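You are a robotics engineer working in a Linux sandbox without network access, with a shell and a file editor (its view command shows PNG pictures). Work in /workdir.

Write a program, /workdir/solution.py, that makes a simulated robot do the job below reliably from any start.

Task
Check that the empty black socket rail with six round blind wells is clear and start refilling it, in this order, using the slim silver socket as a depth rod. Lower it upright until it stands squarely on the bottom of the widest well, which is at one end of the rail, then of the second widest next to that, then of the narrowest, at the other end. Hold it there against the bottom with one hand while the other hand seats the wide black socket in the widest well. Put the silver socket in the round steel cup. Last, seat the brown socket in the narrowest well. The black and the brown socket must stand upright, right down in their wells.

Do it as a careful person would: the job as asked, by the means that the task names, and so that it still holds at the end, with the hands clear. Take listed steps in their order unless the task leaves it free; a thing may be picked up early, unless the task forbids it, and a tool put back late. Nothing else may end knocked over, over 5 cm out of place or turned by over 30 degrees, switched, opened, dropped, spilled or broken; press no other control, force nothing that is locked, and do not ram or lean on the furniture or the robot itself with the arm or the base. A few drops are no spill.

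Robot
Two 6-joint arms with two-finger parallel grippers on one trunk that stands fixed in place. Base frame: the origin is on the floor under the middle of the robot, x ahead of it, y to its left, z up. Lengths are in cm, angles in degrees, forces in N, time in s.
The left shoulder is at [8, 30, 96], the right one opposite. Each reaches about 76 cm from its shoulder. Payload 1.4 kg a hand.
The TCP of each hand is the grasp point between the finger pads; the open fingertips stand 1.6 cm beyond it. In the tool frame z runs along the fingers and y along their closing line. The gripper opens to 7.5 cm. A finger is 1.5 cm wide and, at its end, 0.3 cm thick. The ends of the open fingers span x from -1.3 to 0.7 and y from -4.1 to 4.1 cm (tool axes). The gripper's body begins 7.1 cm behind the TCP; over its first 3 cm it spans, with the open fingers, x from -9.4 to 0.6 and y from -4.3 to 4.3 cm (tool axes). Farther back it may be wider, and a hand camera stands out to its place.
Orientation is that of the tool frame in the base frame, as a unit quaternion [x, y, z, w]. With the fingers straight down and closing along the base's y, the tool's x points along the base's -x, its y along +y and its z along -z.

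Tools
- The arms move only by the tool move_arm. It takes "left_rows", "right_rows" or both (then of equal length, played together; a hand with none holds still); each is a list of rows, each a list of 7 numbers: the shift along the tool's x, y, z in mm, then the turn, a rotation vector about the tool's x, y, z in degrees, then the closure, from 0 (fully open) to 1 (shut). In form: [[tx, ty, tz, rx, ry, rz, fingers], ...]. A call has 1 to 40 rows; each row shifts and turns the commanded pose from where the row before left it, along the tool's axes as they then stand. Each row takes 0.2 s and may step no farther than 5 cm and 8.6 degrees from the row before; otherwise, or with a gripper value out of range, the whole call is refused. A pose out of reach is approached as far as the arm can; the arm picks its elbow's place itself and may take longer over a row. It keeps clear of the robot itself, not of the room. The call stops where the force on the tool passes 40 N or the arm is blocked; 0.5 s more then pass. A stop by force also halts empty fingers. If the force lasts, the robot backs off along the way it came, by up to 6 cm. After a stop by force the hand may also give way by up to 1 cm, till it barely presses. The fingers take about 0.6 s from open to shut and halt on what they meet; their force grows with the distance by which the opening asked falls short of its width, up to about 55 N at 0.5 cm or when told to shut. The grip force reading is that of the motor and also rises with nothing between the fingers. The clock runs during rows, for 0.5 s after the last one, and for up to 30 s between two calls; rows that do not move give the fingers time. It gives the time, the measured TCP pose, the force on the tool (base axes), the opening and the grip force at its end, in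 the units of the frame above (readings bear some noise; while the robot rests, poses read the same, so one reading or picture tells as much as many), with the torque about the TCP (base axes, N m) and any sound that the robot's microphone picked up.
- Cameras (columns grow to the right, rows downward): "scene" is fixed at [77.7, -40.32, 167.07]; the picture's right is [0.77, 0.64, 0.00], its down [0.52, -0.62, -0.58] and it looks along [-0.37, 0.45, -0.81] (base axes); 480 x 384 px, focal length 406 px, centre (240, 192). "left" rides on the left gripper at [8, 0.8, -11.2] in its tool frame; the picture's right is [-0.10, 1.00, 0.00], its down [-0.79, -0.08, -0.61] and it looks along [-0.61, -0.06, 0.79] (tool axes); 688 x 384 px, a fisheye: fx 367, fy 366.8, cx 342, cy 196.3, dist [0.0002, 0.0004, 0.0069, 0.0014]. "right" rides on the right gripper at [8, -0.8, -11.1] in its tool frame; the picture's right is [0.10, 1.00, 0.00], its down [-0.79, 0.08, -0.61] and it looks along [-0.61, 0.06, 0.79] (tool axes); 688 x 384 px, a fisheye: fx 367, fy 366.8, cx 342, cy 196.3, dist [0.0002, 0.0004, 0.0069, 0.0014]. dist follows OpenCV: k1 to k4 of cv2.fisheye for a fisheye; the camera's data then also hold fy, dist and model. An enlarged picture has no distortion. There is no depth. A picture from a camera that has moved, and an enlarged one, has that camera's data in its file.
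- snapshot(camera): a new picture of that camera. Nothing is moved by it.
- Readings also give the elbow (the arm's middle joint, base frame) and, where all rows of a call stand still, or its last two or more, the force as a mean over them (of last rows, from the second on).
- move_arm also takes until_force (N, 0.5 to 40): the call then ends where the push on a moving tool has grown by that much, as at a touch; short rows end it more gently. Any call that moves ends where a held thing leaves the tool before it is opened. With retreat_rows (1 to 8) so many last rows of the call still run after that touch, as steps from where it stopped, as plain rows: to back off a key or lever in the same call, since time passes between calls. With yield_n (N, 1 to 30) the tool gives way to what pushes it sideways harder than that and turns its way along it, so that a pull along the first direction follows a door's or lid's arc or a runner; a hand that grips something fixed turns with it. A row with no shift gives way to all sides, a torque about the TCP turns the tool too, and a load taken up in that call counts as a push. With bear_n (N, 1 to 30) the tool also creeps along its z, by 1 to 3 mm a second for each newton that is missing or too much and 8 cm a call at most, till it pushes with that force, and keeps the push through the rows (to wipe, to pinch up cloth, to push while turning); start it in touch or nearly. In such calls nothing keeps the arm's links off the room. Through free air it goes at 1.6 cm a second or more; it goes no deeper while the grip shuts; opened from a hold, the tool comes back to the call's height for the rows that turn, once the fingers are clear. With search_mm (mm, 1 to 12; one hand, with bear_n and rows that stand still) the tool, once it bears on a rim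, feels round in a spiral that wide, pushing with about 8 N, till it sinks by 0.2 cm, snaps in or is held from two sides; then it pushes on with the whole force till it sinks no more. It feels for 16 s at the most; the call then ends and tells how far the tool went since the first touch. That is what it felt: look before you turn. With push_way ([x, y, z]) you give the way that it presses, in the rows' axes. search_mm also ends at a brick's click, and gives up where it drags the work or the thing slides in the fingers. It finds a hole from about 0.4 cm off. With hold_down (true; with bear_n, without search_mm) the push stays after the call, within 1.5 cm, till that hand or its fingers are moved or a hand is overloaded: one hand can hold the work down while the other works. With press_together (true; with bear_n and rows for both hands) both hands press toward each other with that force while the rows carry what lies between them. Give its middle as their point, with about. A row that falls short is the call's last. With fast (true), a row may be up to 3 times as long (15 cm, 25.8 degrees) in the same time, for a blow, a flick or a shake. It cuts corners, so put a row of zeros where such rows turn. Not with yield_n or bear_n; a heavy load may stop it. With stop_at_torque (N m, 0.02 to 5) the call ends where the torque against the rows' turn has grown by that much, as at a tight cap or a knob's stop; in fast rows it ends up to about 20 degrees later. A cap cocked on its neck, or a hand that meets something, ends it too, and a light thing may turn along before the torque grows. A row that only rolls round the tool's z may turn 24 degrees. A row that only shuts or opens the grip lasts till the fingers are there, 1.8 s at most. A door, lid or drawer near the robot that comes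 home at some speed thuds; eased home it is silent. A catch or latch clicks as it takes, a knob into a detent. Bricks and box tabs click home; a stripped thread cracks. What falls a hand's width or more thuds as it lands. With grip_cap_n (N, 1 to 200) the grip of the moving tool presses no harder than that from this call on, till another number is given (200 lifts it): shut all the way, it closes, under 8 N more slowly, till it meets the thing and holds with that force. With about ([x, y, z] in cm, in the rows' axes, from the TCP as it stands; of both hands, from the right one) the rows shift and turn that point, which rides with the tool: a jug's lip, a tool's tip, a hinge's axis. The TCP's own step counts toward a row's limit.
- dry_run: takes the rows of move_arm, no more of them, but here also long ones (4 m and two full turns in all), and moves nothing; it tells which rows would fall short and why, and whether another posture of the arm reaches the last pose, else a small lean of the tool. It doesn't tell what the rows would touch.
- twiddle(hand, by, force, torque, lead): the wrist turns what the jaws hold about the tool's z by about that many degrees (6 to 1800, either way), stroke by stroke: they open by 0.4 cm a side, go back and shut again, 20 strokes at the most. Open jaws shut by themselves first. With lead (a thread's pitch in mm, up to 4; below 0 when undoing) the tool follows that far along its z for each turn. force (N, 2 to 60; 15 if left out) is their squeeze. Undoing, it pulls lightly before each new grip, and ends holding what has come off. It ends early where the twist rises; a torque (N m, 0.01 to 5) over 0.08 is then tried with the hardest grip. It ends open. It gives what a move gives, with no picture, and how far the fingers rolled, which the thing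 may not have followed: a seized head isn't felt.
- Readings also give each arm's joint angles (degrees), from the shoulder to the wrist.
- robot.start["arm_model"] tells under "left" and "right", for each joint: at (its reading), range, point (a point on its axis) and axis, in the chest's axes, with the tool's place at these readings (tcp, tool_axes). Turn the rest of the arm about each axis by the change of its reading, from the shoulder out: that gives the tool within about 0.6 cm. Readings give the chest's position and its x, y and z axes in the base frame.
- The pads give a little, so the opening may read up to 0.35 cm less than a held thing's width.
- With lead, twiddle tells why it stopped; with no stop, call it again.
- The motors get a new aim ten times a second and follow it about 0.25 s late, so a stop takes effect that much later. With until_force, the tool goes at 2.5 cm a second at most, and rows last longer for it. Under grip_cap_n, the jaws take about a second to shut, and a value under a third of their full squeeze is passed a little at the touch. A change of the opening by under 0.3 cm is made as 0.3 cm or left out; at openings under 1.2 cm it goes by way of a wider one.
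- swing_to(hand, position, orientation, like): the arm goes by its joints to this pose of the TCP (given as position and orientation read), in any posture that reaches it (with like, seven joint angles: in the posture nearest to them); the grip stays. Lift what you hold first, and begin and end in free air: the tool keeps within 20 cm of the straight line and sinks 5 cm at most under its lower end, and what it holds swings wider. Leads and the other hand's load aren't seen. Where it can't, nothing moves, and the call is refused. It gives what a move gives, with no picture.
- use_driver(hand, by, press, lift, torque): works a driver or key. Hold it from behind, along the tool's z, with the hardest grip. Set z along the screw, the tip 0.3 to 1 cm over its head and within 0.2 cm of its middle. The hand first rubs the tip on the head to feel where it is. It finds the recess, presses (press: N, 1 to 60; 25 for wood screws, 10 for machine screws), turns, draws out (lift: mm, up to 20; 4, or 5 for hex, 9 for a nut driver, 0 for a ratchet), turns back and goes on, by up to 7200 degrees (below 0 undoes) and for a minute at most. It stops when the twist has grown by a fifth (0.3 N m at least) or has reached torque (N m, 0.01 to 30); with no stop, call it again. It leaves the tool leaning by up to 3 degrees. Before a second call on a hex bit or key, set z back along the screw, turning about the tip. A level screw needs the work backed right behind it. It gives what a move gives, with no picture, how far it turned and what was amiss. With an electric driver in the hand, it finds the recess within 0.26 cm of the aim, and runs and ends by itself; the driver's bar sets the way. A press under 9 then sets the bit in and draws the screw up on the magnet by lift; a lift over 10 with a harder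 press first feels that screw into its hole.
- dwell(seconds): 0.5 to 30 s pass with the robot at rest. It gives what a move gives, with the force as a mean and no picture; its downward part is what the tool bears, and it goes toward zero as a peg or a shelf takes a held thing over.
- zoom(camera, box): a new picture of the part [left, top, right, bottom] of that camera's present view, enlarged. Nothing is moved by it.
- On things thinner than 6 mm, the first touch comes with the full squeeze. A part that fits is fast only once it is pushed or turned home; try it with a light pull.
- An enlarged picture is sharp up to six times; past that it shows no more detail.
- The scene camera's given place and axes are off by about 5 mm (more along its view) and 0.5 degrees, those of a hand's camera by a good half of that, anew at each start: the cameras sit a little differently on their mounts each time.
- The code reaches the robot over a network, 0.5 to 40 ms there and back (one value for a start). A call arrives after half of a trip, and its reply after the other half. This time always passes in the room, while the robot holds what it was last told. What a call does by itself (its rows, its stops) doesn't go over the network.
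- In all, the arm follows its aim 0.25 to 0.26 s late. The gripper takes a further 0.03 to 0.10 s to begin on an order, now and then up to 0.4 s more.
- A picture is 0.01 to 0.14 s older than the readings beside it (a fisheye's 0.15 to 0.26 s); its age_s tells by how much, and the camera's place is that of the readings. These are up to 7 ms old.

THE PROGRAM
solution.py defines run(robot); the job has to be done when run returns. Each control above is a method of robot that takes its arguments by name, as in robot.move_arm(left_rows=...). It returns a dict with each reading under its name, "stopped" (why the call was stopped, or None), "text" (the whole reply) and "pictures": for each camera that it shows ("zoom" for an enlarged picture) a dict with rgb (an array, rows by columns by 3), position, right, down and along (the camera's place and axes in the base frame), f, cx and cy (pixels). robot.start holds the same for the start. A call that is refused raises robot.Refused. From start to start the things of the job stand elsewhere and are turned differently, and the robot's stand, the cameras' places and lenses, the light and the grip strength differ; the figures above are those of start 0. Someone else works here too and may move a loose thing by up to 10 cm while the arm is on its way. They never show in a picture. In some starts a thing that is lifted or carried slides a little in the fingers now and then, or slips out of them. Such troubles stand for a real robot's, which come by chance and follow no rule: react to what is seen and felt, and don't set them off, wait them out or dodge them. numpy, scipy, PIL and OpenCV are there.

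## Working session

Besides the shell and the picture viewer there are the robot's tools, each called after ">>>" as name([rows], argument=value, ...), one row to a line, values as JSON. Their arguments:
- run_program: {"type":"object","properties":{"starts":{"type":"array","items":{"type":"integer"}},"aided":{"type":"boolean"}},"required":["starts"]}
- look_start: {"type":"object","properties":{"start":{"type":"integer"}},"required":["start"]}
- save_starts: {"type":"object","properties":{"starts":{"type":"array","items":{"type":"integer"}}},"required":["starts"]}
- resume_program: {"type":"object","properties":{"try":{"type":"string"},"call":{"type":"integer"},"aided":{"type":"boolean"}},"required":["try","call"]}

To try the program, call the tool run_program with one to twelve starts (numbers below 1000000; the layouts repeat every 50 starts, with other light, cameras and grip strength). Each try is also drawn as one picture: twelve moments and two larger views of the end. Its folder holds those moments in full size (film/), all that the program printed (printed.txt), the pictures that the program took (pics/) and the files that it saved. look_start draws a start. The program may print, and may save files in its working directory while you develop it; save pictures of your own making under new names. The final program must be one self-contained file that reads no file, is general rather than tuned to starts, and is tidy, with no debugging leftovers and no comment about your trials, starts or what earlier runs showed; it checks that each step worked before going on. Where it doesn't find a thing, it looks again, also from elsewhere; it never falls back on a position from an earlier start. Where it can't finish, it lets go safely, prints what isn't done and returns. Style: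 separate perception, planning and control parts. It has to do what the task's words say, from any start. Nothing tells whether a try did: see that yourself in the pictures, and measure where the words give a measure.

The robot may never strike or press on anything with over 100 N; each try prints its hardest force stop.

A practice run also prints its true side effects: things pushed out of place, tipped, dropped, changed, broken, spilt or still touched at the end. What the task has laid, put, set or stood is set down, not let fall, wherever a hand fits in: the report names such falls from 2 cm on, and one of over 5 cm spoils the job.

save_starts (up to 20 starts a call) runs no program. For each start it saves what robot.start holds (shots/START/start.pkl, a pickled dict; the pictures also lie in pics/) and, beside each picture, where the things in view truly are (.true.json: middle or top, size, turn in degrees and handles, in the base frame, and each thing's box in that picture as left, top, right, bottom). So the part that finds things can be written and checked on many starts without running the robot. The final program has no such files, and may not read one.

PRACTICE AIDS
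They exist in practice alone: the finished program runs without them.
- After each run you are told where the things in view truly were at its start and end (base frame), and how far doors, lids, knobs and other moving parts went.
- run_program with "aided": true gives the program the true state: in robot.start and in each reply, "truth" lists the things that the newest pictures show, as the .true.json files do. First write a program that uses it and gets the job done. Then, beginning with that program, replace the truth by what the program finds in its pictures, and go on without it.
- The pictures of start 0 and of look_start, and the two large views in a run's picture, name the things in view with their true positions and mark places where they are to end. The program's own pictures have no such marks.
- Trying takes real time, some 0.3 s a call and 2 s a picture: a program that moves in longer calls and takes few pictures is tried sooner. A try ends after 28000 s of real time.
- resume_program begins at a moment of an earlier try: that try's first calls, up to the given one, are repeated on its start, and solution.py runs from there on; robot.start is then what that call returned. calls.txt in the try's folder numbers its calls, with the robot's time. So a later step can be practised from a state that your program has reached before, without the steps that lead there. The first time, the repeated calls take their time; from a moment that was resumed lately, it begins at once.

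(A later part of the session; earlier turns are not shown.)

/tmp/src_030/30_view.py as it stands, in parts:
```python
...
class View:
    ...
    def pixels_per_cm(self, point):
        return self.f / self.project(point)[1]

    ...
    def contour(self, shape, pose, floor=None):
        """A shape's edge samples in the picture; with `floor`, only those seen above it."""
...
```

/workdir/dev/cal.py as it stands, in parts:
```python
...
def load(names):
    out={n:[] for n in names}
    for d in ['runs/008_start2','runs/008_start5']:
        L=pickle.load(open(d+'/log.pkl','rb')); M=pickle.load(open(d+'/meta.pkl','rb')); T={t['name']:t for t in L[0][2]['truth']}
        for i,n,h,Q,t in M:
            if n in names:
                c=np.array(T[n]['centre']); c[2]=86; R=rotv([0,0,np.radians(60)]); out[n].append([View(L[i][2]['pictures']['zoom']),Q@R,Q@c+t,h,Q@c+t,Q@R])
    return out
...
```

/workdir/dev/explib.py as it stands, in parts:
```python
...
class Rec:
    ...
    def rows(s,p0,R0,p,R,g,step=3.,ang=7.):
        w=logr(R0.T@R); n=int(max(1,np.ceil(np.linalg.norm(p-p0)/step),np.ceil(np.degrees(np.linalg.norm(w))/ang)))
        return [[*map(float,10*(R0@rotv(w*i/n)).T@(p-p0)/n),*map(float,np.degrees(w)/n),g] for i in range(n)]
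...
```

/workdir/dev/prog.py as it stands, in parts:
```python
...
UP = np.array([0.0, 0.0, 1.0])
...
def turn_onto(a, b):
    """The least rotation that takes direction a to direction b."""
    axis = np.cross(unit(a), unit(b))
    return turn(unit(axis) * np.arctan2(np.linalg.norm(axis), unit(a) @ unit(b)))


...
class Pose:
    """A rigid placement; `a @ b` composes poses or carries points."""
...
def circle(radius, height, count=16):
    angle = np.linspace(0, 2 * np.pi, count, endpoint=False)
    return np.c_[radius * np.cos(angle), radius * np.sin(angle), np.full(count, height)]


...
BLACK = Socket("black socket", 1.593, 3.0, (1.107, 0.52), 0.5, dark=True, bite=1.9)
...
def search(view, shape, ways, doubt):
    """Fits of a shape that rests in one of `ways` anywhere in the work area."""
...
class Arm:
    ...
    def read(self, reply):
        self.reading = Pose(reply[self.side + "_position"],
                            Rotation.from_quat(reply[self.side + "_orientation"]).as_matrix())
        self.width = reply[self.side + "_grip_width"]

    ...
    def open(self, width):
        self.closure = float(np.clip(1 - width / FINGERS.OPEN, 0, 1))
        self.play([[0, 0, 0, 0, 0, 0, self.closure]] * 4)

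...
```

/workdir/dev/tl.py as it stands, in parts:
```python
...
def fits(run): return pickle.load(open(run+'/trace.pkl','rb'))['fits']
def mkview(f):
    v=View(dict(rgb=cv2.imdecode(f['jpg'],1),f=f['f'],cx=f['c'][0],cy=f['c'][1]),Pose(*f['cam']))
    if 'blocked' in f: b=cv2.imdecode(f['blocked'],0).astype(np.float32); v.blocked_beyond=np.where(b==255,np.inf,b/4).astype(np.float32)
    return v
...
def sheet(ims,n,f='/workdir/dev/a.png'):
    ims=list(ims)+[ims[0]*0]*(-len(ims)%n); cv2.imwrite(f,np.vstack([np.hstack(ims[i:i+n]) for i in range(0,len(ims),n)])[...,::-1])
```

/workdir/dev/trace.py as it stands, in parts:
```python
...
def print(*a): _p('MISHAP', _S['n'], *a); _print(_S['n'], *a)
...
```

View /workdir/dev/a.png

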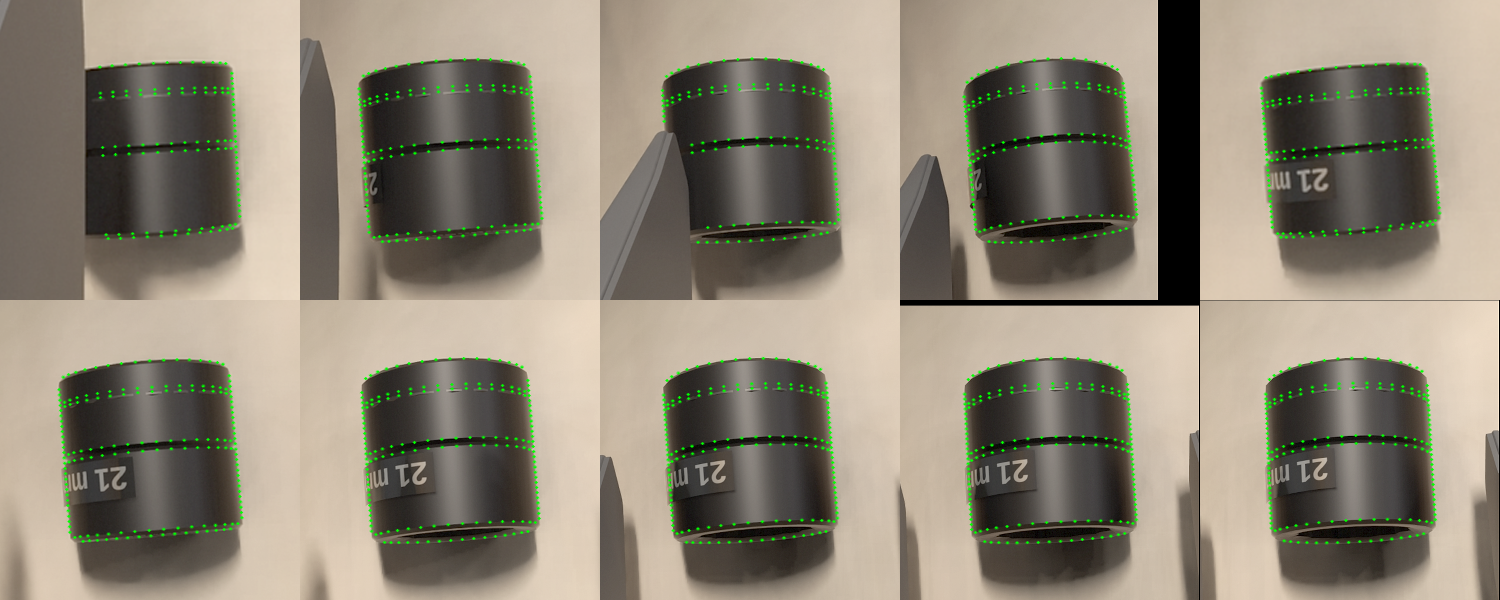

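```bash
cd /workdir; grep -n -E "plan .* (87\.59|87\.15|86\.77)\] cost" runs/0[12]*/trace.txt | awk -F: '{print $1}' | uniq -c; for f in $(grep -l -E "plan .* (87\.59|87\.15|86\.77)\] cost" runs/02[2-9]*/trace.txt); do echo == $f; awk '/plan .* (87\.59|87\.15|86\.77)\] cost/{p=1} p{print} /END pick/{p=0}' $f | cut -c1-170; done | head -120
```

```text
      6 runs/022_start0/trace.txt
      9 runs/022_start2/trace.txt
      3 runs/022_start3/trace.txt
      9 runs/023_start0/trace.txt
     12 runs/023_start12/trace.txt
      6 runs/023_start3/trace.txt
      3 runs/023_start9/trace.txt
      3 runs/025_start120/trace.txt
== runs/022_start0/trace.txt
  plan silver socket [47.32 13.52 86.77] cost 0.92 tilt 36 slant 79 bite 3.8
  plan silver socket [47.32 13.52 86.77] cost 0.92 tilt 36 slant 79 bite 3.8
  179 sight l silver sc 0.52 sh 1.00 ppc  35 tipz 95.55 d [-0.66 -0.34 -0.67] [-1.6  1.2  0.9] err [-0.52  0.22 -0.39] [ 1.3 -1.1 -1.4] 
  plan silver socket [47.32 13.52 86.77] cost 0.92 tilt 36 slant 79 bite 3.8
  182 sight l silver sc 0.66 sh 1.00 ppc  68 tipz 92.62 d [-0.07 -0.05  0.09] [ 0.8 -0.6 -0.2] err [-0.57  0.19 -0.29] [ 1.2 -0.2 -1.3] 
  184 sight l silver sc 0.66 sh 1.00 ppc  83 tipz 90.31 d [0.05 0.01 0.01] [ 0.1 -0.1  0.1] err [-0.52  0.2  -0.29] [ 1.2 -0.  -1.3] 
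  186 sight l silver sc 0.72 sh 1.00 ppc  86 tipz 88.06 d [0.06 0.01 0.01] [ 0.1 -0.1  0.2] err [-0.47  0.21 -0.27] [ 1.3  0.1 -1.4] 
  189 sight l silver sc 0.76 sh 1.00 ppc  94 tipz 87.15 d [-0.04 -0.07 -0.01] [ 0. -0. -0.] err [-0.51  0.14 -0.28] [ 1.3  0.2 -1.4] 
  190 sight l silver sc 0.75 sh 1.00 ppc 100 tipz 87.15 d [-0.    0.   -0.01] [-0.  0.  0.] err [-0.51  0.14 -0.29] [ 1.3  0.2 -1.4] 
  194 grip  l silver sc 0.67/0.67 mer 0.51/0.51 sh 0.77 w 1.4 foot [ 2.81 -0.04  3.62] d [ 0.02 -0.03  0.02] 0.8 lean 89.8 true 89 est-true [ 0.13 -0.12  0.14]
195 END pick left t=281.1 silver socket [46.4 11.7 88.8] 89 rel [ 4.33 15.9   0.3 ] silver [ 4.33 15.9   0.3 ] 89 
  plan black socket [49.36 20.84 87.59] cost 0.72 tilt 42 slant -75 bite 1.4
  plan black socket [49.36 20.84 87.59] cost 0.72 tilt 42 slant -75 bite 1.4
  472 sight l black  sc 0.69 sh 1.00 ppc  36 tipz 96.42 d [-0.82  0.29 -0.49] [-0.3 -0.  -0. ] err [-0.48 -0.05  0.29] [-0.1  1.2 -1.6] 
  plan black socket [49.36 20.84 87.59] cost 0.72 tilt 42 slant -75 bite 1.4
  476 sight l black  sc 0.71 sh 1.00 ppc  83 tipz 92.34 d [-0.   -0.21 -0.03] [ 0.2  0.  -0.2] err [-0.49 -0.26  0.26] [-0.3  1.  -1.4] 
  481 settle l 5 calls False [-0.13  0.52 -0.74] 1.9
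  482 sight l black  sc 0.68 sh 1.00 ppc 103 tipz 91.55 d [ 0.02 -0.49  0.33] [ 0.1  0.  -0.4] err [-0.47 -0.74  0.57] [-0.5  0.9 -1.1] 
  !! 484 stopped in row 4 (left hand): the arm was blocked (forearm on something outside); the commanded pose is now the measured one 
  484 settle l 2 calls EXC [-0.57  1.57 -3.28] 3.4
484 END pick left t=818.3 silver socket [47.4 14.3 88.5] 0 rel [ 7.08 16.33  0.  ] silver [ 7.08 16.33  0.  ] 0 EXC
== runs/022_start2/trace.txt
  plan brown socket [43.75 -3.78 87.15] cost 0.87 tilt 42 slant -80 bite 2.7
  plan brown socket [43.75 -3.78 87.15] cost 0.87 tilt 42 slant -80 bite 2.7
  243 sight r brown  sc 0.80 sh 0.50 ppc  35 tipz 96.49 d [ 1.05  3.1  -0.45] [-1.7 -2.  -1.7] err [-0.16  2.15 -0.24] [-1.1 -0.  -1.8] 
  plan brown socket [43.75 -3.78 87.15] cost 0.72 tilt 42 slant -80 bite 2.7
  248 sight r brown  sc 0.67 sh 1.00 ppc  69 tipz 92.46 d [-0.16 -0.23  0.23] [-0.2 -0.3  0.4] err [-0.41  1.92 -0.02] [-0.9  0.3 -2.1] 
  251 sight r brown  sc 0.70 sh 1.00 ppc  87 tipz 90.31 d [-0.08 -0.1   0.29] [ 0.9  1.1 -0.2] err [-0.46  1.82  0.33] [-1.  -1.1 -2. ] 
  255 settle r 4 calls True [-0.03 -0.01  0.07] 0.4
  256 sight r brown  sc 0.69 sh 1.00 ppc  92 tipz 87.99 d [-0.16 -0.03 -0.02] [ 0.4  0.5 -0.2] err [-0.64  1.8   0.27] [-1.2 -1.7 -1.8] 
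  261 settle r 5 calls False [-0.09 -0.1  -0.59] 1.2
  262 sight r brown  sc 0.66 sh 1.00 ppc 100 tipz 88.00 d [-0.04  0.01  0.11] [0.1 0.1 0.2] err [-0.69  1.81  0.37] [-1.1 -1.9 -1.9] 
  267 settle r 5 calls False [-0.07 -0.12 -0.67] 1.4
  268 sight r brown  sc 0.65 sh 1.00 ppc 101 tipz 88.07 d [-0.02  0.02  0.12] [0.  0.  0.1] err [-0.71  1.83  0.47] [-1.  -1.9 -2. ] 
268 END pick right t=543.9 silver socket [-32.6  41.8   2.5] 180 rel [-13.43  96.86 -86.  ] silver [-13.43  96.86 -86.  ] 180 EXC
  plan brown socket [43.75 -3.78 87.15] cost 0.72 tilt 42 slant -80 bite 2.7
  plan brown socket [43.75 -3.78 87.15] cost 0.72 tilt 42 slant -80 bite 2.7
  288 sight r brown  sc 0.71 sh 1.00 ppc  35 tipz 96.13 d [ 0.    0.88 -0.27] [-1.1 -1.3  0.1] err [-0.4   1.98  0.04] [-0.5  0.6 -1.3] 
  plan brown socket [43.75 -3.78 87.15] cost 0.72 tilt 42 slant -80 bite 2.7
  292 sight r brown  sc 0.67 sh 1.00 ppc  75 tipz 92.40 d [-0.01 -0.14  0.01] [0.1 0.1 0.3] err [-0.45  1.83  0.05] [-0.3  0.4 -1.5] 
  294 sight r brown  sc 0.65 sh 1.00 ppc  92 tipz 90.33 d [-0.08 -0.07 -0.01] [ 0.2  0.3 -0. ] err [-0.51  1.77  0.05] [-0.3 -0.  -1.5] 
  299 settle r 5 calls False [0.08 0.08 0.3 ] 0.7
  300 sight r brown  sc 0.70 sh 1.00 ppc  92 tipz 87.78 d [-0.16  0.04  0.01] [ 0.1  0.1 -0.2] err [-0.66  1.8   0.04] [-0.4 -0.1 -1.4] 
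  305 settle r 5 calls False [-0.05 -0.16 -0.04] 1.0
  306 sight r brown  sc 0.69 sh 1.00 ppc  99 tipz 87.35 d [-0.09  0.04  0.  ] [0.  0.  0.1] err [-0.76  1.84  0.07] [-0.4 -0.2 -1.4] 
  310 settle r 4 calls True [ 0.04 -0.1  -0.05] 0.6
  311 sight r brown  sc 0.69 sh 1.00 ppc 103 tipz 87.38 d [-0.    0.05  0.03] [0.  0.1 0.1] err [-0.76  1.9   0.09] [-0.3 -0.2 -1.5] 
  315 grip  r brown  sc 0.86/0.86 mer 0.60/0.62 sh 0.73 w 2.2 foot [1.93 0.   3.05] d [0.25 0.17 0.12] 0.2 lean 90.0 true 91 est-true [-0.17  0.11  0.14]
316 END pick right t=619.4 brown socket [42.6 -3.8 89.4] 91 rel [-15.32   8.94   1.4 ] silver [-13.43  96.86 -86.  ] 180 
  plan black socket [50.83 22.78 87.59] cost 0.78 tilt 42 slant -79 bite 1.4
  plan black socket [50.83 22.78 87.59] cost 0.78 tilt 42 slant -79 bite 1.4
  450 sight l black  sc 0.76 sh 0.69 ppc  36 tipz 95.68 d [ 1.34  1.68 -0.79] [ 2.   0.2 -2.1] err [ 0.27  0.99 -0.11] [-0.9 -0.3  0.6] 
  plan black socket [50.83 22.78 87.59] cost 0.72 tilt 42 slant -79 bite 1.4
  454 sight l black  sc 0.71 sh 1.00 ppc  81 tipz 92.59 d [0.12 0.01 0.15] [0.4 0.  0.1] err [ 0.33  1.01 -0.01] [-0.9 -0.7  0.5] 
  457 sight l black  sc 0.68 sh 1.00 ppc 104 tipz 90.97 d [ 0.03 -0.05  0.06] [ 0.5  0.  -0. ] err [0.36 0.95 0.06] [-0.9 -1.2  0.6] 
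  459 sight l black  sc 0.68 sh 1.00 ppc 103 tipz 88.19 d [0.07 0.06 0.03] [0.5 0.  0. ] err [0.43 1.01 0.07] [-0.9 -1.7  0.6] 
  464 settle l 5 calls False [-0.1  -0.04 -0.38] 1.3
  465 sight l black  sc 0.67 sh 1.00 ppc 114 tipz 88.06 d [0.01 0.08 0.07] [-0.8 -0.1  0.1] err [0.45 1.09 0.13] [-0.8 -0.9  0.4] 
  470 settle l 5 calls False [-0.19 -0.   -0.25] 1.2
  471 sight l black  sc 0.68 sh 1.00 ppc 115 tipz 87.92 d [0.06 0.14 0.07] [-0.5 -0.   0.2] err [0.49 1.23 0.21] [-0.7 -0.4  0.3] 
  476 grip  l black  sc 0.78/0.78 mer 0.55/0.55 sh 0.70 w 3.12 foot [1.3  0.04 2.67] d [ 0.04 -0.07 -0.05] 0.5 lean 88.5 true 91 est-true [-0.13  0.21  0.41]
477 END pick left t=856.0 black socket [50.6 23.1 89.1] 91 rel [11.98 15.46  1.6 ] silver [-13.43  96.86 -86.  ] 180 
== runs/022_start3/trace.txt
  plan silver socket [44.72 -2.78 86.77] cost 1.48 tilt 42 slant 76 bite 3.7
  plan silver socket [44.72 -2.78 86.77] cost 1.48 tilt 42 slant 76 bite 3.7
  171 sight l silver sc 0.54 sh 1.00 ppc  34 tipz 96.11 d [-0.16  0.51 -0.47] [ 0.3 -0.5 -0. ] err [ 0.44  0.39 -0.09] [-1.2  0.9  1.8] 
  plan silver socket [44.72 -2.78 86.77] cost 2.01 tilt 42 slant 76 bite 3.7
  174 sight l silver sc 0.60 sh 1.00 ppc  66 tipz 92.88 d [ 0.01 -0.06  0.08] [ 0.4 -0.7 -0.1] err [ 0.46  0.32 -0.01] [-1.2  1.7  1.8] 
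  176 sight l silver sc 0.58 sh 1.00 ppc  79 tipz 90.14 d [ 0.13 -0.13  0.06] [-0.   0.1  0.2] err [0.58 0.19 0.04] [-1.1  1.6  1.6] 
  180 sight l silver sc 0.67 sh 1.00 ppc  83 tipz 87.80 d [ 0.06 -0.12 -0.07] [ 0.2 -0.4 -0.3] err [ 0.64  0.08 -0.04] [-1.3  2.1  1.8] 
  183 sight l silver sc 0.72 sh 1.00 ppc  92 tipz 87.53 d [-0.09 -0.03  0.01] [ 0.1 -0.1 -0.1] err [ 0.55  0.05 -0.02] [-1.3  2.2  1.9] 
  185 sight l silver sc 0.72 sh 1.00 ppc  94 tipz 87.15 d [-0.01 -0.04 -0.01] [ 0. -0.  0.] err [ 0.54  0.01 -0.04] [-1.3  2.2  1.9] 
  189 grip  l silver sc 0.72/0.72 mer 0.54/0.54 sh 0.76 w 1.42 foot [2.53 0.03 3.96] d [-0.03  0.03  0.01] 0.6 lean 89.9 true 90 est-true [-0.11  0.05  0.05]
190 END pick left t=300.7 silver socket [42.7 -4.2 89.1] 90 rel [-6.96 13.65  0.6 ] silver [-6.96 13.65  0.6 ] 90 
== runs/023_start0/trace.txt
  plan silver socket [44.18  3.27 86.77] cost 1.02 tilt 42 slant -79 bite 3.7
  plan silver socket [44.18  3.27 86.77] cost 1.02 tilt 42 slant -79 bite 3.7
  121 sight l silver sc 0.57 sh 1.00 ppc  33 tipz 97.38 d [-0.73  0.72  0.17] [-1.4  0.5 -1. ] err [-0.16  0.47  0.21] [-0.3  2.3 -1.1] 
  plan silver socket [44.18  3.27 86.77] cost 1.02 tilt 42 slant -79 bite 3.7
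  125 sight l silver sc 0.63 sh 1.00 ppc  66 tipz 92.16 d [-0.16 -0.45 -0.09] [ 0.9 -0.3  0.5] err [-0.32  0.01  0.14] [ 0.   1.4 -1.5] 
  127 sight l silver sc 0.59 sh 1.00 ppc  83 tipz 90.21 d [-0.02 -0.09  0.11] [ 1.3 -0.4  0.2] err [-0.34 -0.09  0.25] [ 0.1  0.1 -1.6] 
  132 settle l 5 calls False [0.05 0.02 0.29] 0.4
  133 sight l silver sc 0.63 sh 1.00 ppc  84 tipz 87.67 d [ 0.11  0.1  -0.13] [-0.6  0.2 -0.5] err [-0.23  0.02  0.12] [-0.2  0.7 -1.2] 
  138 settle l 5 calls False [-0.1   0.05 -0.32] 1.1
  139 sight l silver sc 0.62 sh 1.00 ppc  90 tipz 87.67 d [0.07 0.09 0.07] [-0.1  0.   0.2] err [-0.16  0.11  0.19] [-0.   0.8 -1.4] 
  144 settle l 5 calls False [-0.07 -0.02 -0.29] 0.5
  145 sight l silver sc 0.63 sh 1.00 ppc  91 tipz 87.60 d [0.05 0.02 0.02] [-0.   0.   0.1] err [-0.11  0.13  0.21] [ 0.   0.8 -1.5] 
  150 grip  l silver sc 0.76/0.77 mer 0.56/0.57 sh 0.75 w 1.31 foot [ 2.23 -0.09  4.26] d [ 0.02 -0.04  0.05] 1.5 lean 89.4 true 89 est-true [ 0.23 -0.06  0.12]
151 END pick left t=236.9 silver socket [45.3  5.9 88.5] 89 rel [-1.24 13.95  0.  ] silver [-1.24 13.95  0.  ] 89 
  plan brown socket [42.66 -7.56 87.15] cost 1.48 tilt 42 slant -78 bite 2.7
  plan brown socket [42.66 -7.56 87.15] cost 1.48 tilt 42 slant -78 bite 2.7
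  313 sight r brown  sc 0.69 sh 0.89 ppc  33 tipz 97.13 d [-0.75 -3.08  0.9 ] [ 0.3  0.4 -1.3] err [-0.38 -1.94 -0.17] [1.8 0.6 4.3] 
  plan brown socket [42.66 -7.56 87.15] cost 1.48 tilt 42 slant -78 bite 2.7
  317 sight r brown  sc 0.68 sh 1.00 ppc  72 tipz 92.93 d [0.42 0.01 0.4 ] [-0.1 -0.1 -0.6] err [ 0.06 -1.94  0.21] [1.4 0.8 4.7] 
  319 sight r brown  sc 0.70 sh 1.00 ppc  88 tipz 90.30 d [0.12 0.14 0.01] [-0.4 -0.4  0.1] err [ 0.2  -1.8   0.22] [1.4 1.3 4.7] 
  322 sight r brown  sc 0.64 sh 1.00 ppc  93 tipz 87.99 d [0.11 0.22 0.06] [0.1 0.2 0. ] err [ 0.3  -1.58  0.26] [1.4 1.1 4.7] 
  327 settle r 5 calls False [-0.08 -0.1  -0.32] 1.0
  328 sight r brown  sc 0.65 sh 1.00 ppc 100 tipz 87.67 d [-0.06  0.1   0.09] [0.  0.  0.1] err [ 0.25 -1.48  0.33] [1.5 1.1 4.5] 
  333 settle r 5 calls False [-0.04 -0.2  -0.36] 0.7
  334 sight r brown  sc 0.64 sh 1.00 ppc 100 tipz 87.74 d [-0.01  0.02  0.11] [-0. -0.  0.] err [ 0.24 -1.46  0.46] [1.5 1.1 4.5] 
  339 grip  r brown  sc 0.80/0.80 mer 0.61/0.62 sh 0.78 w 2.18 foot [2.25 0.04 3.12] d [ 0.12 -0.13 -0.02] 0.7 lean 89.0 true 89 est-true [ 0.14 -0.    0.45]
340 END pick right t=531.4 brown socket [41.8 -6.1 89. ] 89 rel [-13.38  10.98   1.  ] silver [-2.53 10.78  0.  ] 0 
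  plan black socket [45.08  8.56 87.59] cost 1.62 tilt 39 slant -74 bite 1.4
  plan black socket [45.08  8.56 87.59] cost 1.62 tilt 39 slant -74 bite 1.4
  504 sight l black  sc 0.72 sh 1.00 ppc  36 tipz 96.63 d [-0.52  0.71 -0.6 ] [-0.2  0.   0.6] err [-0.5   0.21  0.24] [ 0.8  1.2 -1. ] 
  plan black socket [45.08  8.56 87.59] cost 1.62 tilt 39 slant -74 bite 1.4
  508 sight l black  sc 0.66 sh 1.00 ppc  83 tipz 92.55 d [-0.03 -0.32 -0.11] [ 0.5 -0.1 -0.3] err [-0.51 -0.1   0.15] [ 0.6  0.7 -0.7] 
  510 sight l black  sc 0.69 sh 1.00 ppc 107 tipz 90.69 d [ 0.04 -0.05  0.05] [ 0.5 -0.1 -0.1] err [-0.47 -0.15  0.19] [ 0.5  0.2 -0.6] 
  513 sight l black  sc 0.69 sh 1.00 ppc 110 tipz 88.33 d [0.07 0.01 0.03] [-0.  0. -0.] err [-0.4  -0.14  0.22] [ 0.5  0.2 -0.6] 
  515 sight l black  sc 0.67 sh 1.00 ppc 125 tipz 87.76 d [ 0.05  0.09 -0.01] [ 0.1 -0.   0.1] err [-0.36 -0.05  0.21] [ 0.6  0.1 -0.7] 
  517 sight l black  sc 0.68 sh 1.00 ppc 128 tipz 87.56 d [ 0.    0.07 -0.  ] [-0.   0.   0.2] err [-0.36  0.02  0.21] [ 0.7  0.1 -0.8] 
  521 grip  l black  sc 0.73/0.73 mer 0.51/0.51 sh 0.69 w 3.1 foot [1.66 0.01 2.22] d [-0.01  0.04 -0.03] 0.3 lean 89.6 true 90 est-true [0.11 0.02 0.22]
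522 END pick left t=854.2 black socket [45.9 10.3 89.8] 90 rel [ 2.87 15.63  2.3 ] silver [-2.53 10.78  0.  ] 0 
== runs/023_start12/trace.txt
  plan silver socket [45.2   1.41 86.77] cost 0.81 tilt 42 slant 76 bite 3.7
  plan silver socket [45.2   1.41 86.77] cost 0.81 tilt 42 slant 76 bite 3.7
  113 sight l silver sc 0.59 sh 1.00 ppc  28 tipz 95.68 d [ 0.07 -2.01 -1.04] [-1.1  1.6 -1.7] err [-0.17 -0.96 -0.32] [ 0.5 -2.7  0.1] 
  plan silver socket [45.2   1.41 86.77] cost 0.81 tilt 42 slant 76 bite 3.7
  116 sight l silver sc 0.68 sh 1.00 ppc  65 tipz 92.47 d [-0.33 -0.11  0.16] [ 1.3 -1.9 -0.4] err [-0.48 -1.07 -0.21] [ 0.2 -0.4  0.4] 
```

```bash
cd /workdir; cat > /tmp/c.py <<'E'
import pickle, numpy as np, re, glob
from scipy.spatial.transform import Rotation as Ro
np.set_printoptions(suppress=True, precision=2, linewidth=200)
for run in sorted(glob.glob('runs/0[23]*')):
    try: L=open(run+'/trace.txt').read().split('\n')
    except: continue
    on=False; rows=[]
    for l in L:
        if re.search(r'plan .* (87\.59|87\.15|86\.77)\] cost',l): on=True
        if 'END pick' in l: on=False
        m=re.match(r'\s*(\d+) sight (.) (\w+).*tipz ([\d.]+).*err \[(.*?)\] \[(.*?)\]',l)
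        if on and m and float(m[4])<88.6: rows.append((int(m[1]),m[2],m[3],float(m[4]),np.array(m[5].split(),float),np.array(m[6].split(),float)))
    if not rows: continue
    M={n:o for n,_,_,o in pickle.load(open(run+'/trace.pkl','rb'))['moves']}
    for n,s,sh,tz,e,er in rows:
        side={'l':'left','r':'right'}[s]; o=M.get(n-1) or M.get(n-2)
        F=np.array(o[side+'_ft_force']); T=np.array(o[side+'_torque'])*100; R=Ro.from_quat(o[side+'_orientation']).as_matrix()
        z=o[side+'_position'][2]+e[2]
        rz=86-z; r=np.array([(-T[1]+rz*F[0])/F[2],(T[0]+rz*F[1])/F[2],rz])
        Rt=R@Ro.from_rotvec(np.radians(er)).as_matrix()
        print(run[5:],n,s,sh,'tipz',tz,'tcpz %.2f'%z,'tilt %.1f/%.1f roll %.1f'%(np.degrees(np.arccos(-R[2,2])),np.degrees(np.arccos(-Rt[2,2])),np.degrees(np.arcsin(R[2,1]))),'w',o[side+'_grip_width'],'F',F,'T %.0f'%np.linalg.norm(T), ('contact tool',R.T@r) if F[2]>4 else '')
E
python3 /tmp/c.py
```

```text
022_start0 186 l silver tipz 88.06 tcpz 88.97 tilt 36.2/36.3 roll 0.2 w 3.98 F [ 1.3 -0.5  1.8] T 8 
022_start0 189 l silver tipz 87.15 tcpz 88.06 tilt 36.2/36.4 roll 0.2 w 3.98 F [0.2 0.9 1.2] T 9 
022_start0 190 l silver tipz 87.15 tcpz 88.05 tilt 36.2/36.4 roll 0.2 w 3.98 F [0.2 0.9 1.2] T 9 
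022_start2 256 r brown tipz 87.99 tcpz 88.83 tilt 42.8/41.0 roll -1.9 w 4.67 F [-2.5 -4.1 -0.5] T 10 
022_start2 262 r brown tipz 88.0 tcpz 88.82 tilt 44.1/42.2 roll -3.3 w 4.65 F [-1.1 -1.4  7. ] T 86 ('contact tool', array([-10.29,  -3.68,  -5.74]))
022_start2 268 r brown tipz 88.07 tcpz 88.88 tilt 44.6/42.6 roll -3.3 w 4.65 F [-4.6 -3.6 14.4] T 180 ('contact tool', array([-10.08,  -4.56,  -5.48]))
022_start2 300 r brown tipz 87.78 tcpz 88.61 tilt 41.8/41.7 roll -0.6 w 4.67 F [-0.6 -1.8 -0.9] T 2 
022_start2 306 r brown tipz 87.35 tcpz 88.18 tilt 41.8/41.5 roll -2.1 w 4.67 F [-0.6  2.7  2.4] T 31 
022_start2 311 r brown tipz 87.38 tcpz 88.21 tilt 41.9/41.7 roll -1.6 w 4.67 F [-1.1  2.9  2.4] T 33 
022_start2 459 l black tipz 88.19 tcpz 89.02 tilt 43.2/41.5 roll -0.3 w 5.55 F [-1.1 -2.   1.3] T 8 
022_start2 465 l black tipz 88.06 tcpz 88.86 tilt 44.2/43.2 roll -1.4 w 5.53 F [3.  1.7 5.3] T 82 ('contact tool', array([-11.83,  -2.01,  -7.43]))
022_start2 471 l black tipz 87.92 tcpz 88.73 tilt 43.4/42.9 roll -1.3 w 5.53 F [5.6 3.2 8.1] T 98 ('contact tool', array([-9.45,  4.24, -5.3 ]))
022_start3 180 l silver tipz 87.8 tcpz 88.62 tilt 40.3/42.4 roll -0.3 w 3.98 F [-2.4  3.6 -1.4] T 4 
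022_start3 183 l silver tipz 87.53 tcpz 88.36 tilt 40.0/42.2 roll 0.2 w 3.98 F [ 1.8 -3.5 -0.1] T 6 
022_start3 185 l silver tipz 87.15 tcpz 87.97 tilt 40.0/42.2 roll -0.1 w 3.98 F [ 1.6 -3.2 -0.1] T 7 
023_start0 133 l silver tipz 87.67 tcpz 88.49 tilt 41.8/42.5 roll -0.7 w 3.98 F [ 3.4 -0.7 -0.6] T 6 
023_start0 139 l silver tipz 87.67 tcpz 88.49 tilt 41.6/42.4 roll -2.0 w 3.96 F [ 3.2 -0.1  2.7] T 39 
023_start0 145 l silver tipz 87.6 tcpz 88.42 tilt 41.4/42.2 roll -1.3 w 3.98 F [-4.5  1.9  5. ] T 52 ('contact tool', array([-9.11, -1.42, -4.76]))
023_start0 322 r brown tipz 87.99 tcpz 88.81 tilt 40.7/41.8 roll 4.1 w 4.72 F [0.6 1.4 1.2] T 6 
023_start0 328 r brown tipz 87.67 tcpz 88.49 tilt 40.7/41.8 roll 3.2 w 4.72 F [-1.5 -1.4  5.8] T 78 ('contact tool', array([-10.64,  -5.69,  -6.26]))
023_start0 334 r brown tipz 87.74 tcpz 88.57 tilt 41.1/42.1 roll 3.5 w 4.7 F [-3.9  1.1 11.2] T 121 ('contact tool', array([-8.32, -4.02, -4.14]))
023_start0 513 l black tipz 88.33 tcpz 89.20 tilt 38.6/38.8 roll -0.1 w 5.6 F [-0.3 -0.3  1.7] T 11 
023_start0 515 l black tipz 87.76 tcpz 88.63 tilt 38.7/38.8 roll -0.2 w 5.6 F [-1.   0.6  2.1] T 9 
023_start0 517 l black tipz 87.56 tcpz 88.44 tilt 38.7/38.8 roll -0.2 w 5.6 F [0.1 0.  1.9] T 6 
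023_start12 121 l silver tipz 88.01 tcpz 88.84 tilt 42.5/41.7 roll 0.6 w 3.97 F [-0.4  0.   0.7] T 8 
023_start12 124 l silver tipz 87.3 tcpz 88.12 tilt 42.4/42.1 roll 0.9 w 3.97 F [0.3 0.  1.8] T 4 
023_start12 125 l silver tipz 87.29 tcpz 88.12 tilt 42.4/42.2 roll 0.9 w 3.97 F [0.3 0.  1.8] T 4 
023_start3 126 l silver tipz 88.18 tcpz 89.13 tilt 32.0/33.5 roll 1.5 w 3.9 F [0.8 0.6 1.5] T 10 
023_start3 129 l silver tipz 87.24 tcpz 88.18 tilt 32.1/33.8 roll 1.3 w 3.9 F [0.  0.2 2.1] T 8 
023_start3 130 l silver tipz 87.23 tcpz 88.17 tilt 32.1/33.9 roll 1.3 w 3.9 F [0.  0.2 2.1] T 8 
023_start3 158 l silver tipz 88.08 tcpz 89.02 tilt 32.5/34.0 roll 0.9 w 3.94 F [-0.3 -0.6  2.7] T 4 
023_start3 160 l silver tipz 87.34 tcpz 88.28 tilt 32.2/34.0 roll 0.7 w 3.94 F [-1.  -0.5  1.3] T 5 
023_start3 163 l silver tipz 87.04 tcpz 87.98 tilt 31.8/33.7 roll 0.5 w 3.94 F [-2.2  1.2  0.7] T 8 
023_start9 123 l silver tipz 87.99 tcpz 88.81 tilt 41.9/42.3 roll -0.1 w 3.97 F [-2.7  4.7 -0.9] T 6 
023_start9 129 l silver tipz 87.67 tcpz 88.49 tilt 41.8/42.2 roll -0.6 w 4.0 F [ 0.4 -4.4  5.9] T 71 ('contact tool', array([-9.79, -4.64, -5.34]))
023_start9 135 l silver tipz 87.7 tcpz 88.52 tilt 41.8/42.1 roll 0.3 w 4.0 F [-4.9  2.3  7.6] T 85 ('contact tool', array([-8.89, -1.51, -4.58]))
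025_start120 325 l black tipz 88.19 tcpz 89.19 tilt 28.9/29.7 roll -0.5 w 5.55 F [-4.3  2.9 -0.5] T 9 
025_start120 328 l black tipz 87.46 tcpz 88.45 tilt 28.9/29.6 roll -0.1 w 5.55 F [ 0.5 -1.   1.7] T 3 
025_start120 334 l black tipz 87.67 tcpz 88.66 tilt 29.2/29.8 roll -0.4 w 5.55 F [-2.7  1.1 -1.4] T 5 
030_start178 398 l black tipz 88.11 tcpz 88.95 tilt 40.6/41.4 roll 0.4 w 5.6 F [ 1.7 -0.2  0.8] T 14 
030_start178 404 l black tipz 88.1 tcpz 88.93 tilt 40.9/41.8 roll 1.1 w 5.6 F [0.6 1.4 7.6] T 103 ('contact tool', array([-11.3 ,   4.3 ,  -5.82]))
030_start178 410 l black tipz 88.33 tcpz 89.14 tilt 41.8/42.6 roll 0.7 w 5.6 F [ 0.2  5.4 15.7] T 182 ('contact tool', array([-9.41,  3.91, -4.14]))
030_start178 469 l black tipz 88.18 tcpz 89.02 tilt 40.6/41.4 roll 0.4 w 5.6 F [0.4 0.1 1.3] T 5 
030_start178 475 l black tipz 88.25 tcpz 89.07 tilt 41.5/42.2 roll 0.8 w 5.6 F [-5.7  0.6  8.2] T 97 ('contact tool', array([-10.61,   0.89,  -5.28]))
030_start178 481 l black tipz 88.26 tcpz 89.08 tilt 41.5/42.3 roll 0.9 w 5.6 F [-4.9  5.8 15.8] T 187 ('contact tool', array([-9.66,  2.9 , -4.37]))
```

```bash
cd /workdir; python3 - <<'E'
import cv2, glob
fs=sorted(glob.glob('runs/030_start178/film/*')); print(fs)
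E
```

```text
['runs/030_start178/film/00_0s.png', 'runs/030_start178/film/01_39s.png', 'runs/030_start178/film/02_68s.png', 'runs/030_start178/film/03_90s.png', 'runs/030_start178/film/04_113s.png', 'runs/030_start178/film/05_144s.png', 'runs/030_start178/film/06_192s.png', 'runs/030_start178/film/07_243s.png', 'runs/030_start178/film/08_324s.png', 'runs/030_start178/film/09_458s.png', 'runs/030_start178/film/10_627s.png', 'runs/030_start178/film/11_766s.png']
```

```bash
cd /workdir; cat src/30_view.py | sed -n '/^def locate/,$p'; cat > /tmp/v.py <<'E'
import sys; sys.path.insert(0,'/workdir/dev'); from tl import *
F=[f for f in fits('runs/030_start178') if f['kind']=='survey' and (360<f['n']<375 or f['n']==430)]
ims=[]
for f in F:
    v=mkview(f); im=v.rgb.copy(); P=Pose([49.457,5.758,87.593],turn_onto(UP,[.146,.989,0]))
    for x in v.contour(BLACK,P).pixels: cv2.circle(im,tuple(x.round().astype(int)),1,(0,255,0),-1)
    print(f['n'],im.shape,v.pixels_per_cm(P.p)); ims.append(cv2.resize(im,(500,400)))
sheet(ims,3)
E
python3 /tmp/v.py
```

```text
def locate(view, shape, belief, radius, floor=-np.inf):
    """The best fit of a shape within about `radius` of where it is believed to be."""
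    def best_of(poses):
        return max((refine(view, shape, belief, pose, floor) for pose in poses), key=lambda m: m.merit)

    def farther(pose, by):
        return pose.shifted(by * unit(pose.p - view.pose.p))

    samples = np.random.default_rng(0).standard_normal((16, 6)) @ np.linalg.cholesky(belief.cov).T
    guesses = [farther(belief.pose.turned(turn(sample[3:]), belief.pose.p), sample[:3] @ view.pose.axis)
               for sample in samples * np.linspace(0, 1, len(samples))[:, None] ** 0.5]
    hints = [hint for guess in guesses for hint in slide(view, shape, guess, radius)]
    match = best_of([belief.pose] + shortlist(view, hints, 9 if radius > 2 else 4))
    if radius > 2:      # its distance is the least certain part
        guesses = [farther(Pose(match.pose.p, R), share * radius)
                   for R in (match.pose.R, belief.pose.R) for share in np.linspace(-0.6, 0.6, 9)]
        match = best_of([match.pose] + [hint.pose for guess in guesses
                                        for hint in slide(view, shape, guess, 1.5)[:1]])
    for pose in [match.pose.shifted(match.pose.R @ shift) for shift in shape.repeats]:
        rival = refine(view, shape, belief._replace(pose=pose), pose, floor)
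        if rival.score > match.score + 0.06 and rival.share > 0.25:
            match = rival
    return match


def follow(view, shape, belief, radius, jolt, margin, floor):
    """Fit a shape where it is expected, unless a fit that allows for a `jolt` is better by `margin`."""
    calm = locate(view, shape, belief, radius, floor)
    jolted = locate(view, shape, belief._replace(cov=belief.cov + jolt), radius + 1.2, floor)
    return jolted if min(jolted.merit - calm.merit, jolted.score - calm.score) > margin else calm


def search(view, shape, ways, doubt):
    """Fits of a shape that rests in one of `ways` anywhere in the work area."""
    spacing = (5 + 30 * shape.grain) * np.clip((view.pose.p[2] - BENCH) / 70, 0.4, 1)
    spots = grid(*(np.arange(low + spacing / 2, high, spacing) for low, high in WORK_AREA), (BENCH,))
    spots = spots[(abs(view.project(spots)[0] / view.size - 0.5) < 0.6).all(1)]
    hints = [hint for spot, way in product(spots, ways)
             for hint in slide(view, shape, way.shifted(spot), 0.7 * spacing)]
    poses = [view.onto_bench(shape, pose) for pose in shortlist(view, hints, 10)]
    poses += [pose @ shape.end_for_end for pose in poses if pose.lying]
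    doubt = doubt + spread((1, 1, 0.1), (0.1, 0.1, 4))
    return [locate(view, shape, Belief(pose, doubt, pose.p), 1.0) for pose in poses]


def groove_credit(view, shape, pose):
    """What a socket's fit gains if a dark line runs where its groove should be."""
    if not isinstance(shape, Socket):
        return 0.0
    eye = pose.inverse() @ view.pose.p
    arcs = [curved(height * UP, shape.radius, np.arctan2(eye[1], eye[0]), 0.8, UP, 60, 0, 0)[:, :3]
            for height in shape.groove + np.linspace(-0.3, 0.3, 31)]
    strip = cv2.remap(view.gray, np.float32(view.project(pose @ arcs)[0]), None, cv2.INTER_LINEAR)
    profile = np.log(strip + 8).mean(1)
    return np.clip(np.max(np.minimum(profile[:-10], profile[10:]) - profile[5:-5]) / 2, 0, 0.15)


def find(view, shape, doubt, earlier=None):
    """Where a shape stands, if it is to be seen; `doubt` is the covariance of the camera's own pose.

    Given an `earlier` picture by the same camera, a socket is also sought lying on its side.
    """
    matches = search(view, shape, shape.ways, doubt)
    if earlier:
        matches += search(view.changes_since(earlier), shape, shape.fallen, doubt)
    rated = [(match, groove_credit(view, shape, match.pose)) for match in matches if match.share > 0.5]
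    best, credit = max(rated, key=lambda pair: pair[0].merit + pair[1], default=(None, 0))
    if best is None or best.score + credit < shape.unmistakable:
        return None
    near_by = view.pose.p[2] - BENCH < 50       # then its size tells its distance
    return shape.resting(best.pose if near_by else view.onto_bench(shape, best.pose))


def clutter(view):
    """Tops of whatever may stand where the picture does not show bare bench."""
    spots = grid(*(np.arange(low - 6, high, 1.0) for low, high in WORK_AREA), (BENCH,))
    spots = spots[view.sees(spots)]
    column, row = view.project(spots)[0].round().astype(int).T
    colour = cv2.blur(view.rgb, (5, 5))[row, column] + 1.0
    warmth, light = np.log(colour[:, 0] / colour[:, 2]), colour.sum(1)
    lit = light > np.median(light)
    odd = (abs(warmth - np.median(warmth[lit])) > 0.2) | (light < 0.3 * np.median(light[lit]))
    return spots[odd] + 3.5 * UP


361 (688, 688, 3) 19.76285906972734
364 (688, 688, 3) 19.80230589501632
367 (688, 688, 3) 16.41487641672544
370 (688, 688, 3) 26.50689336671156
373 (688, 688, 3) 23.740514573936963
430 (688, 688, 3) 19.183124666206357
```

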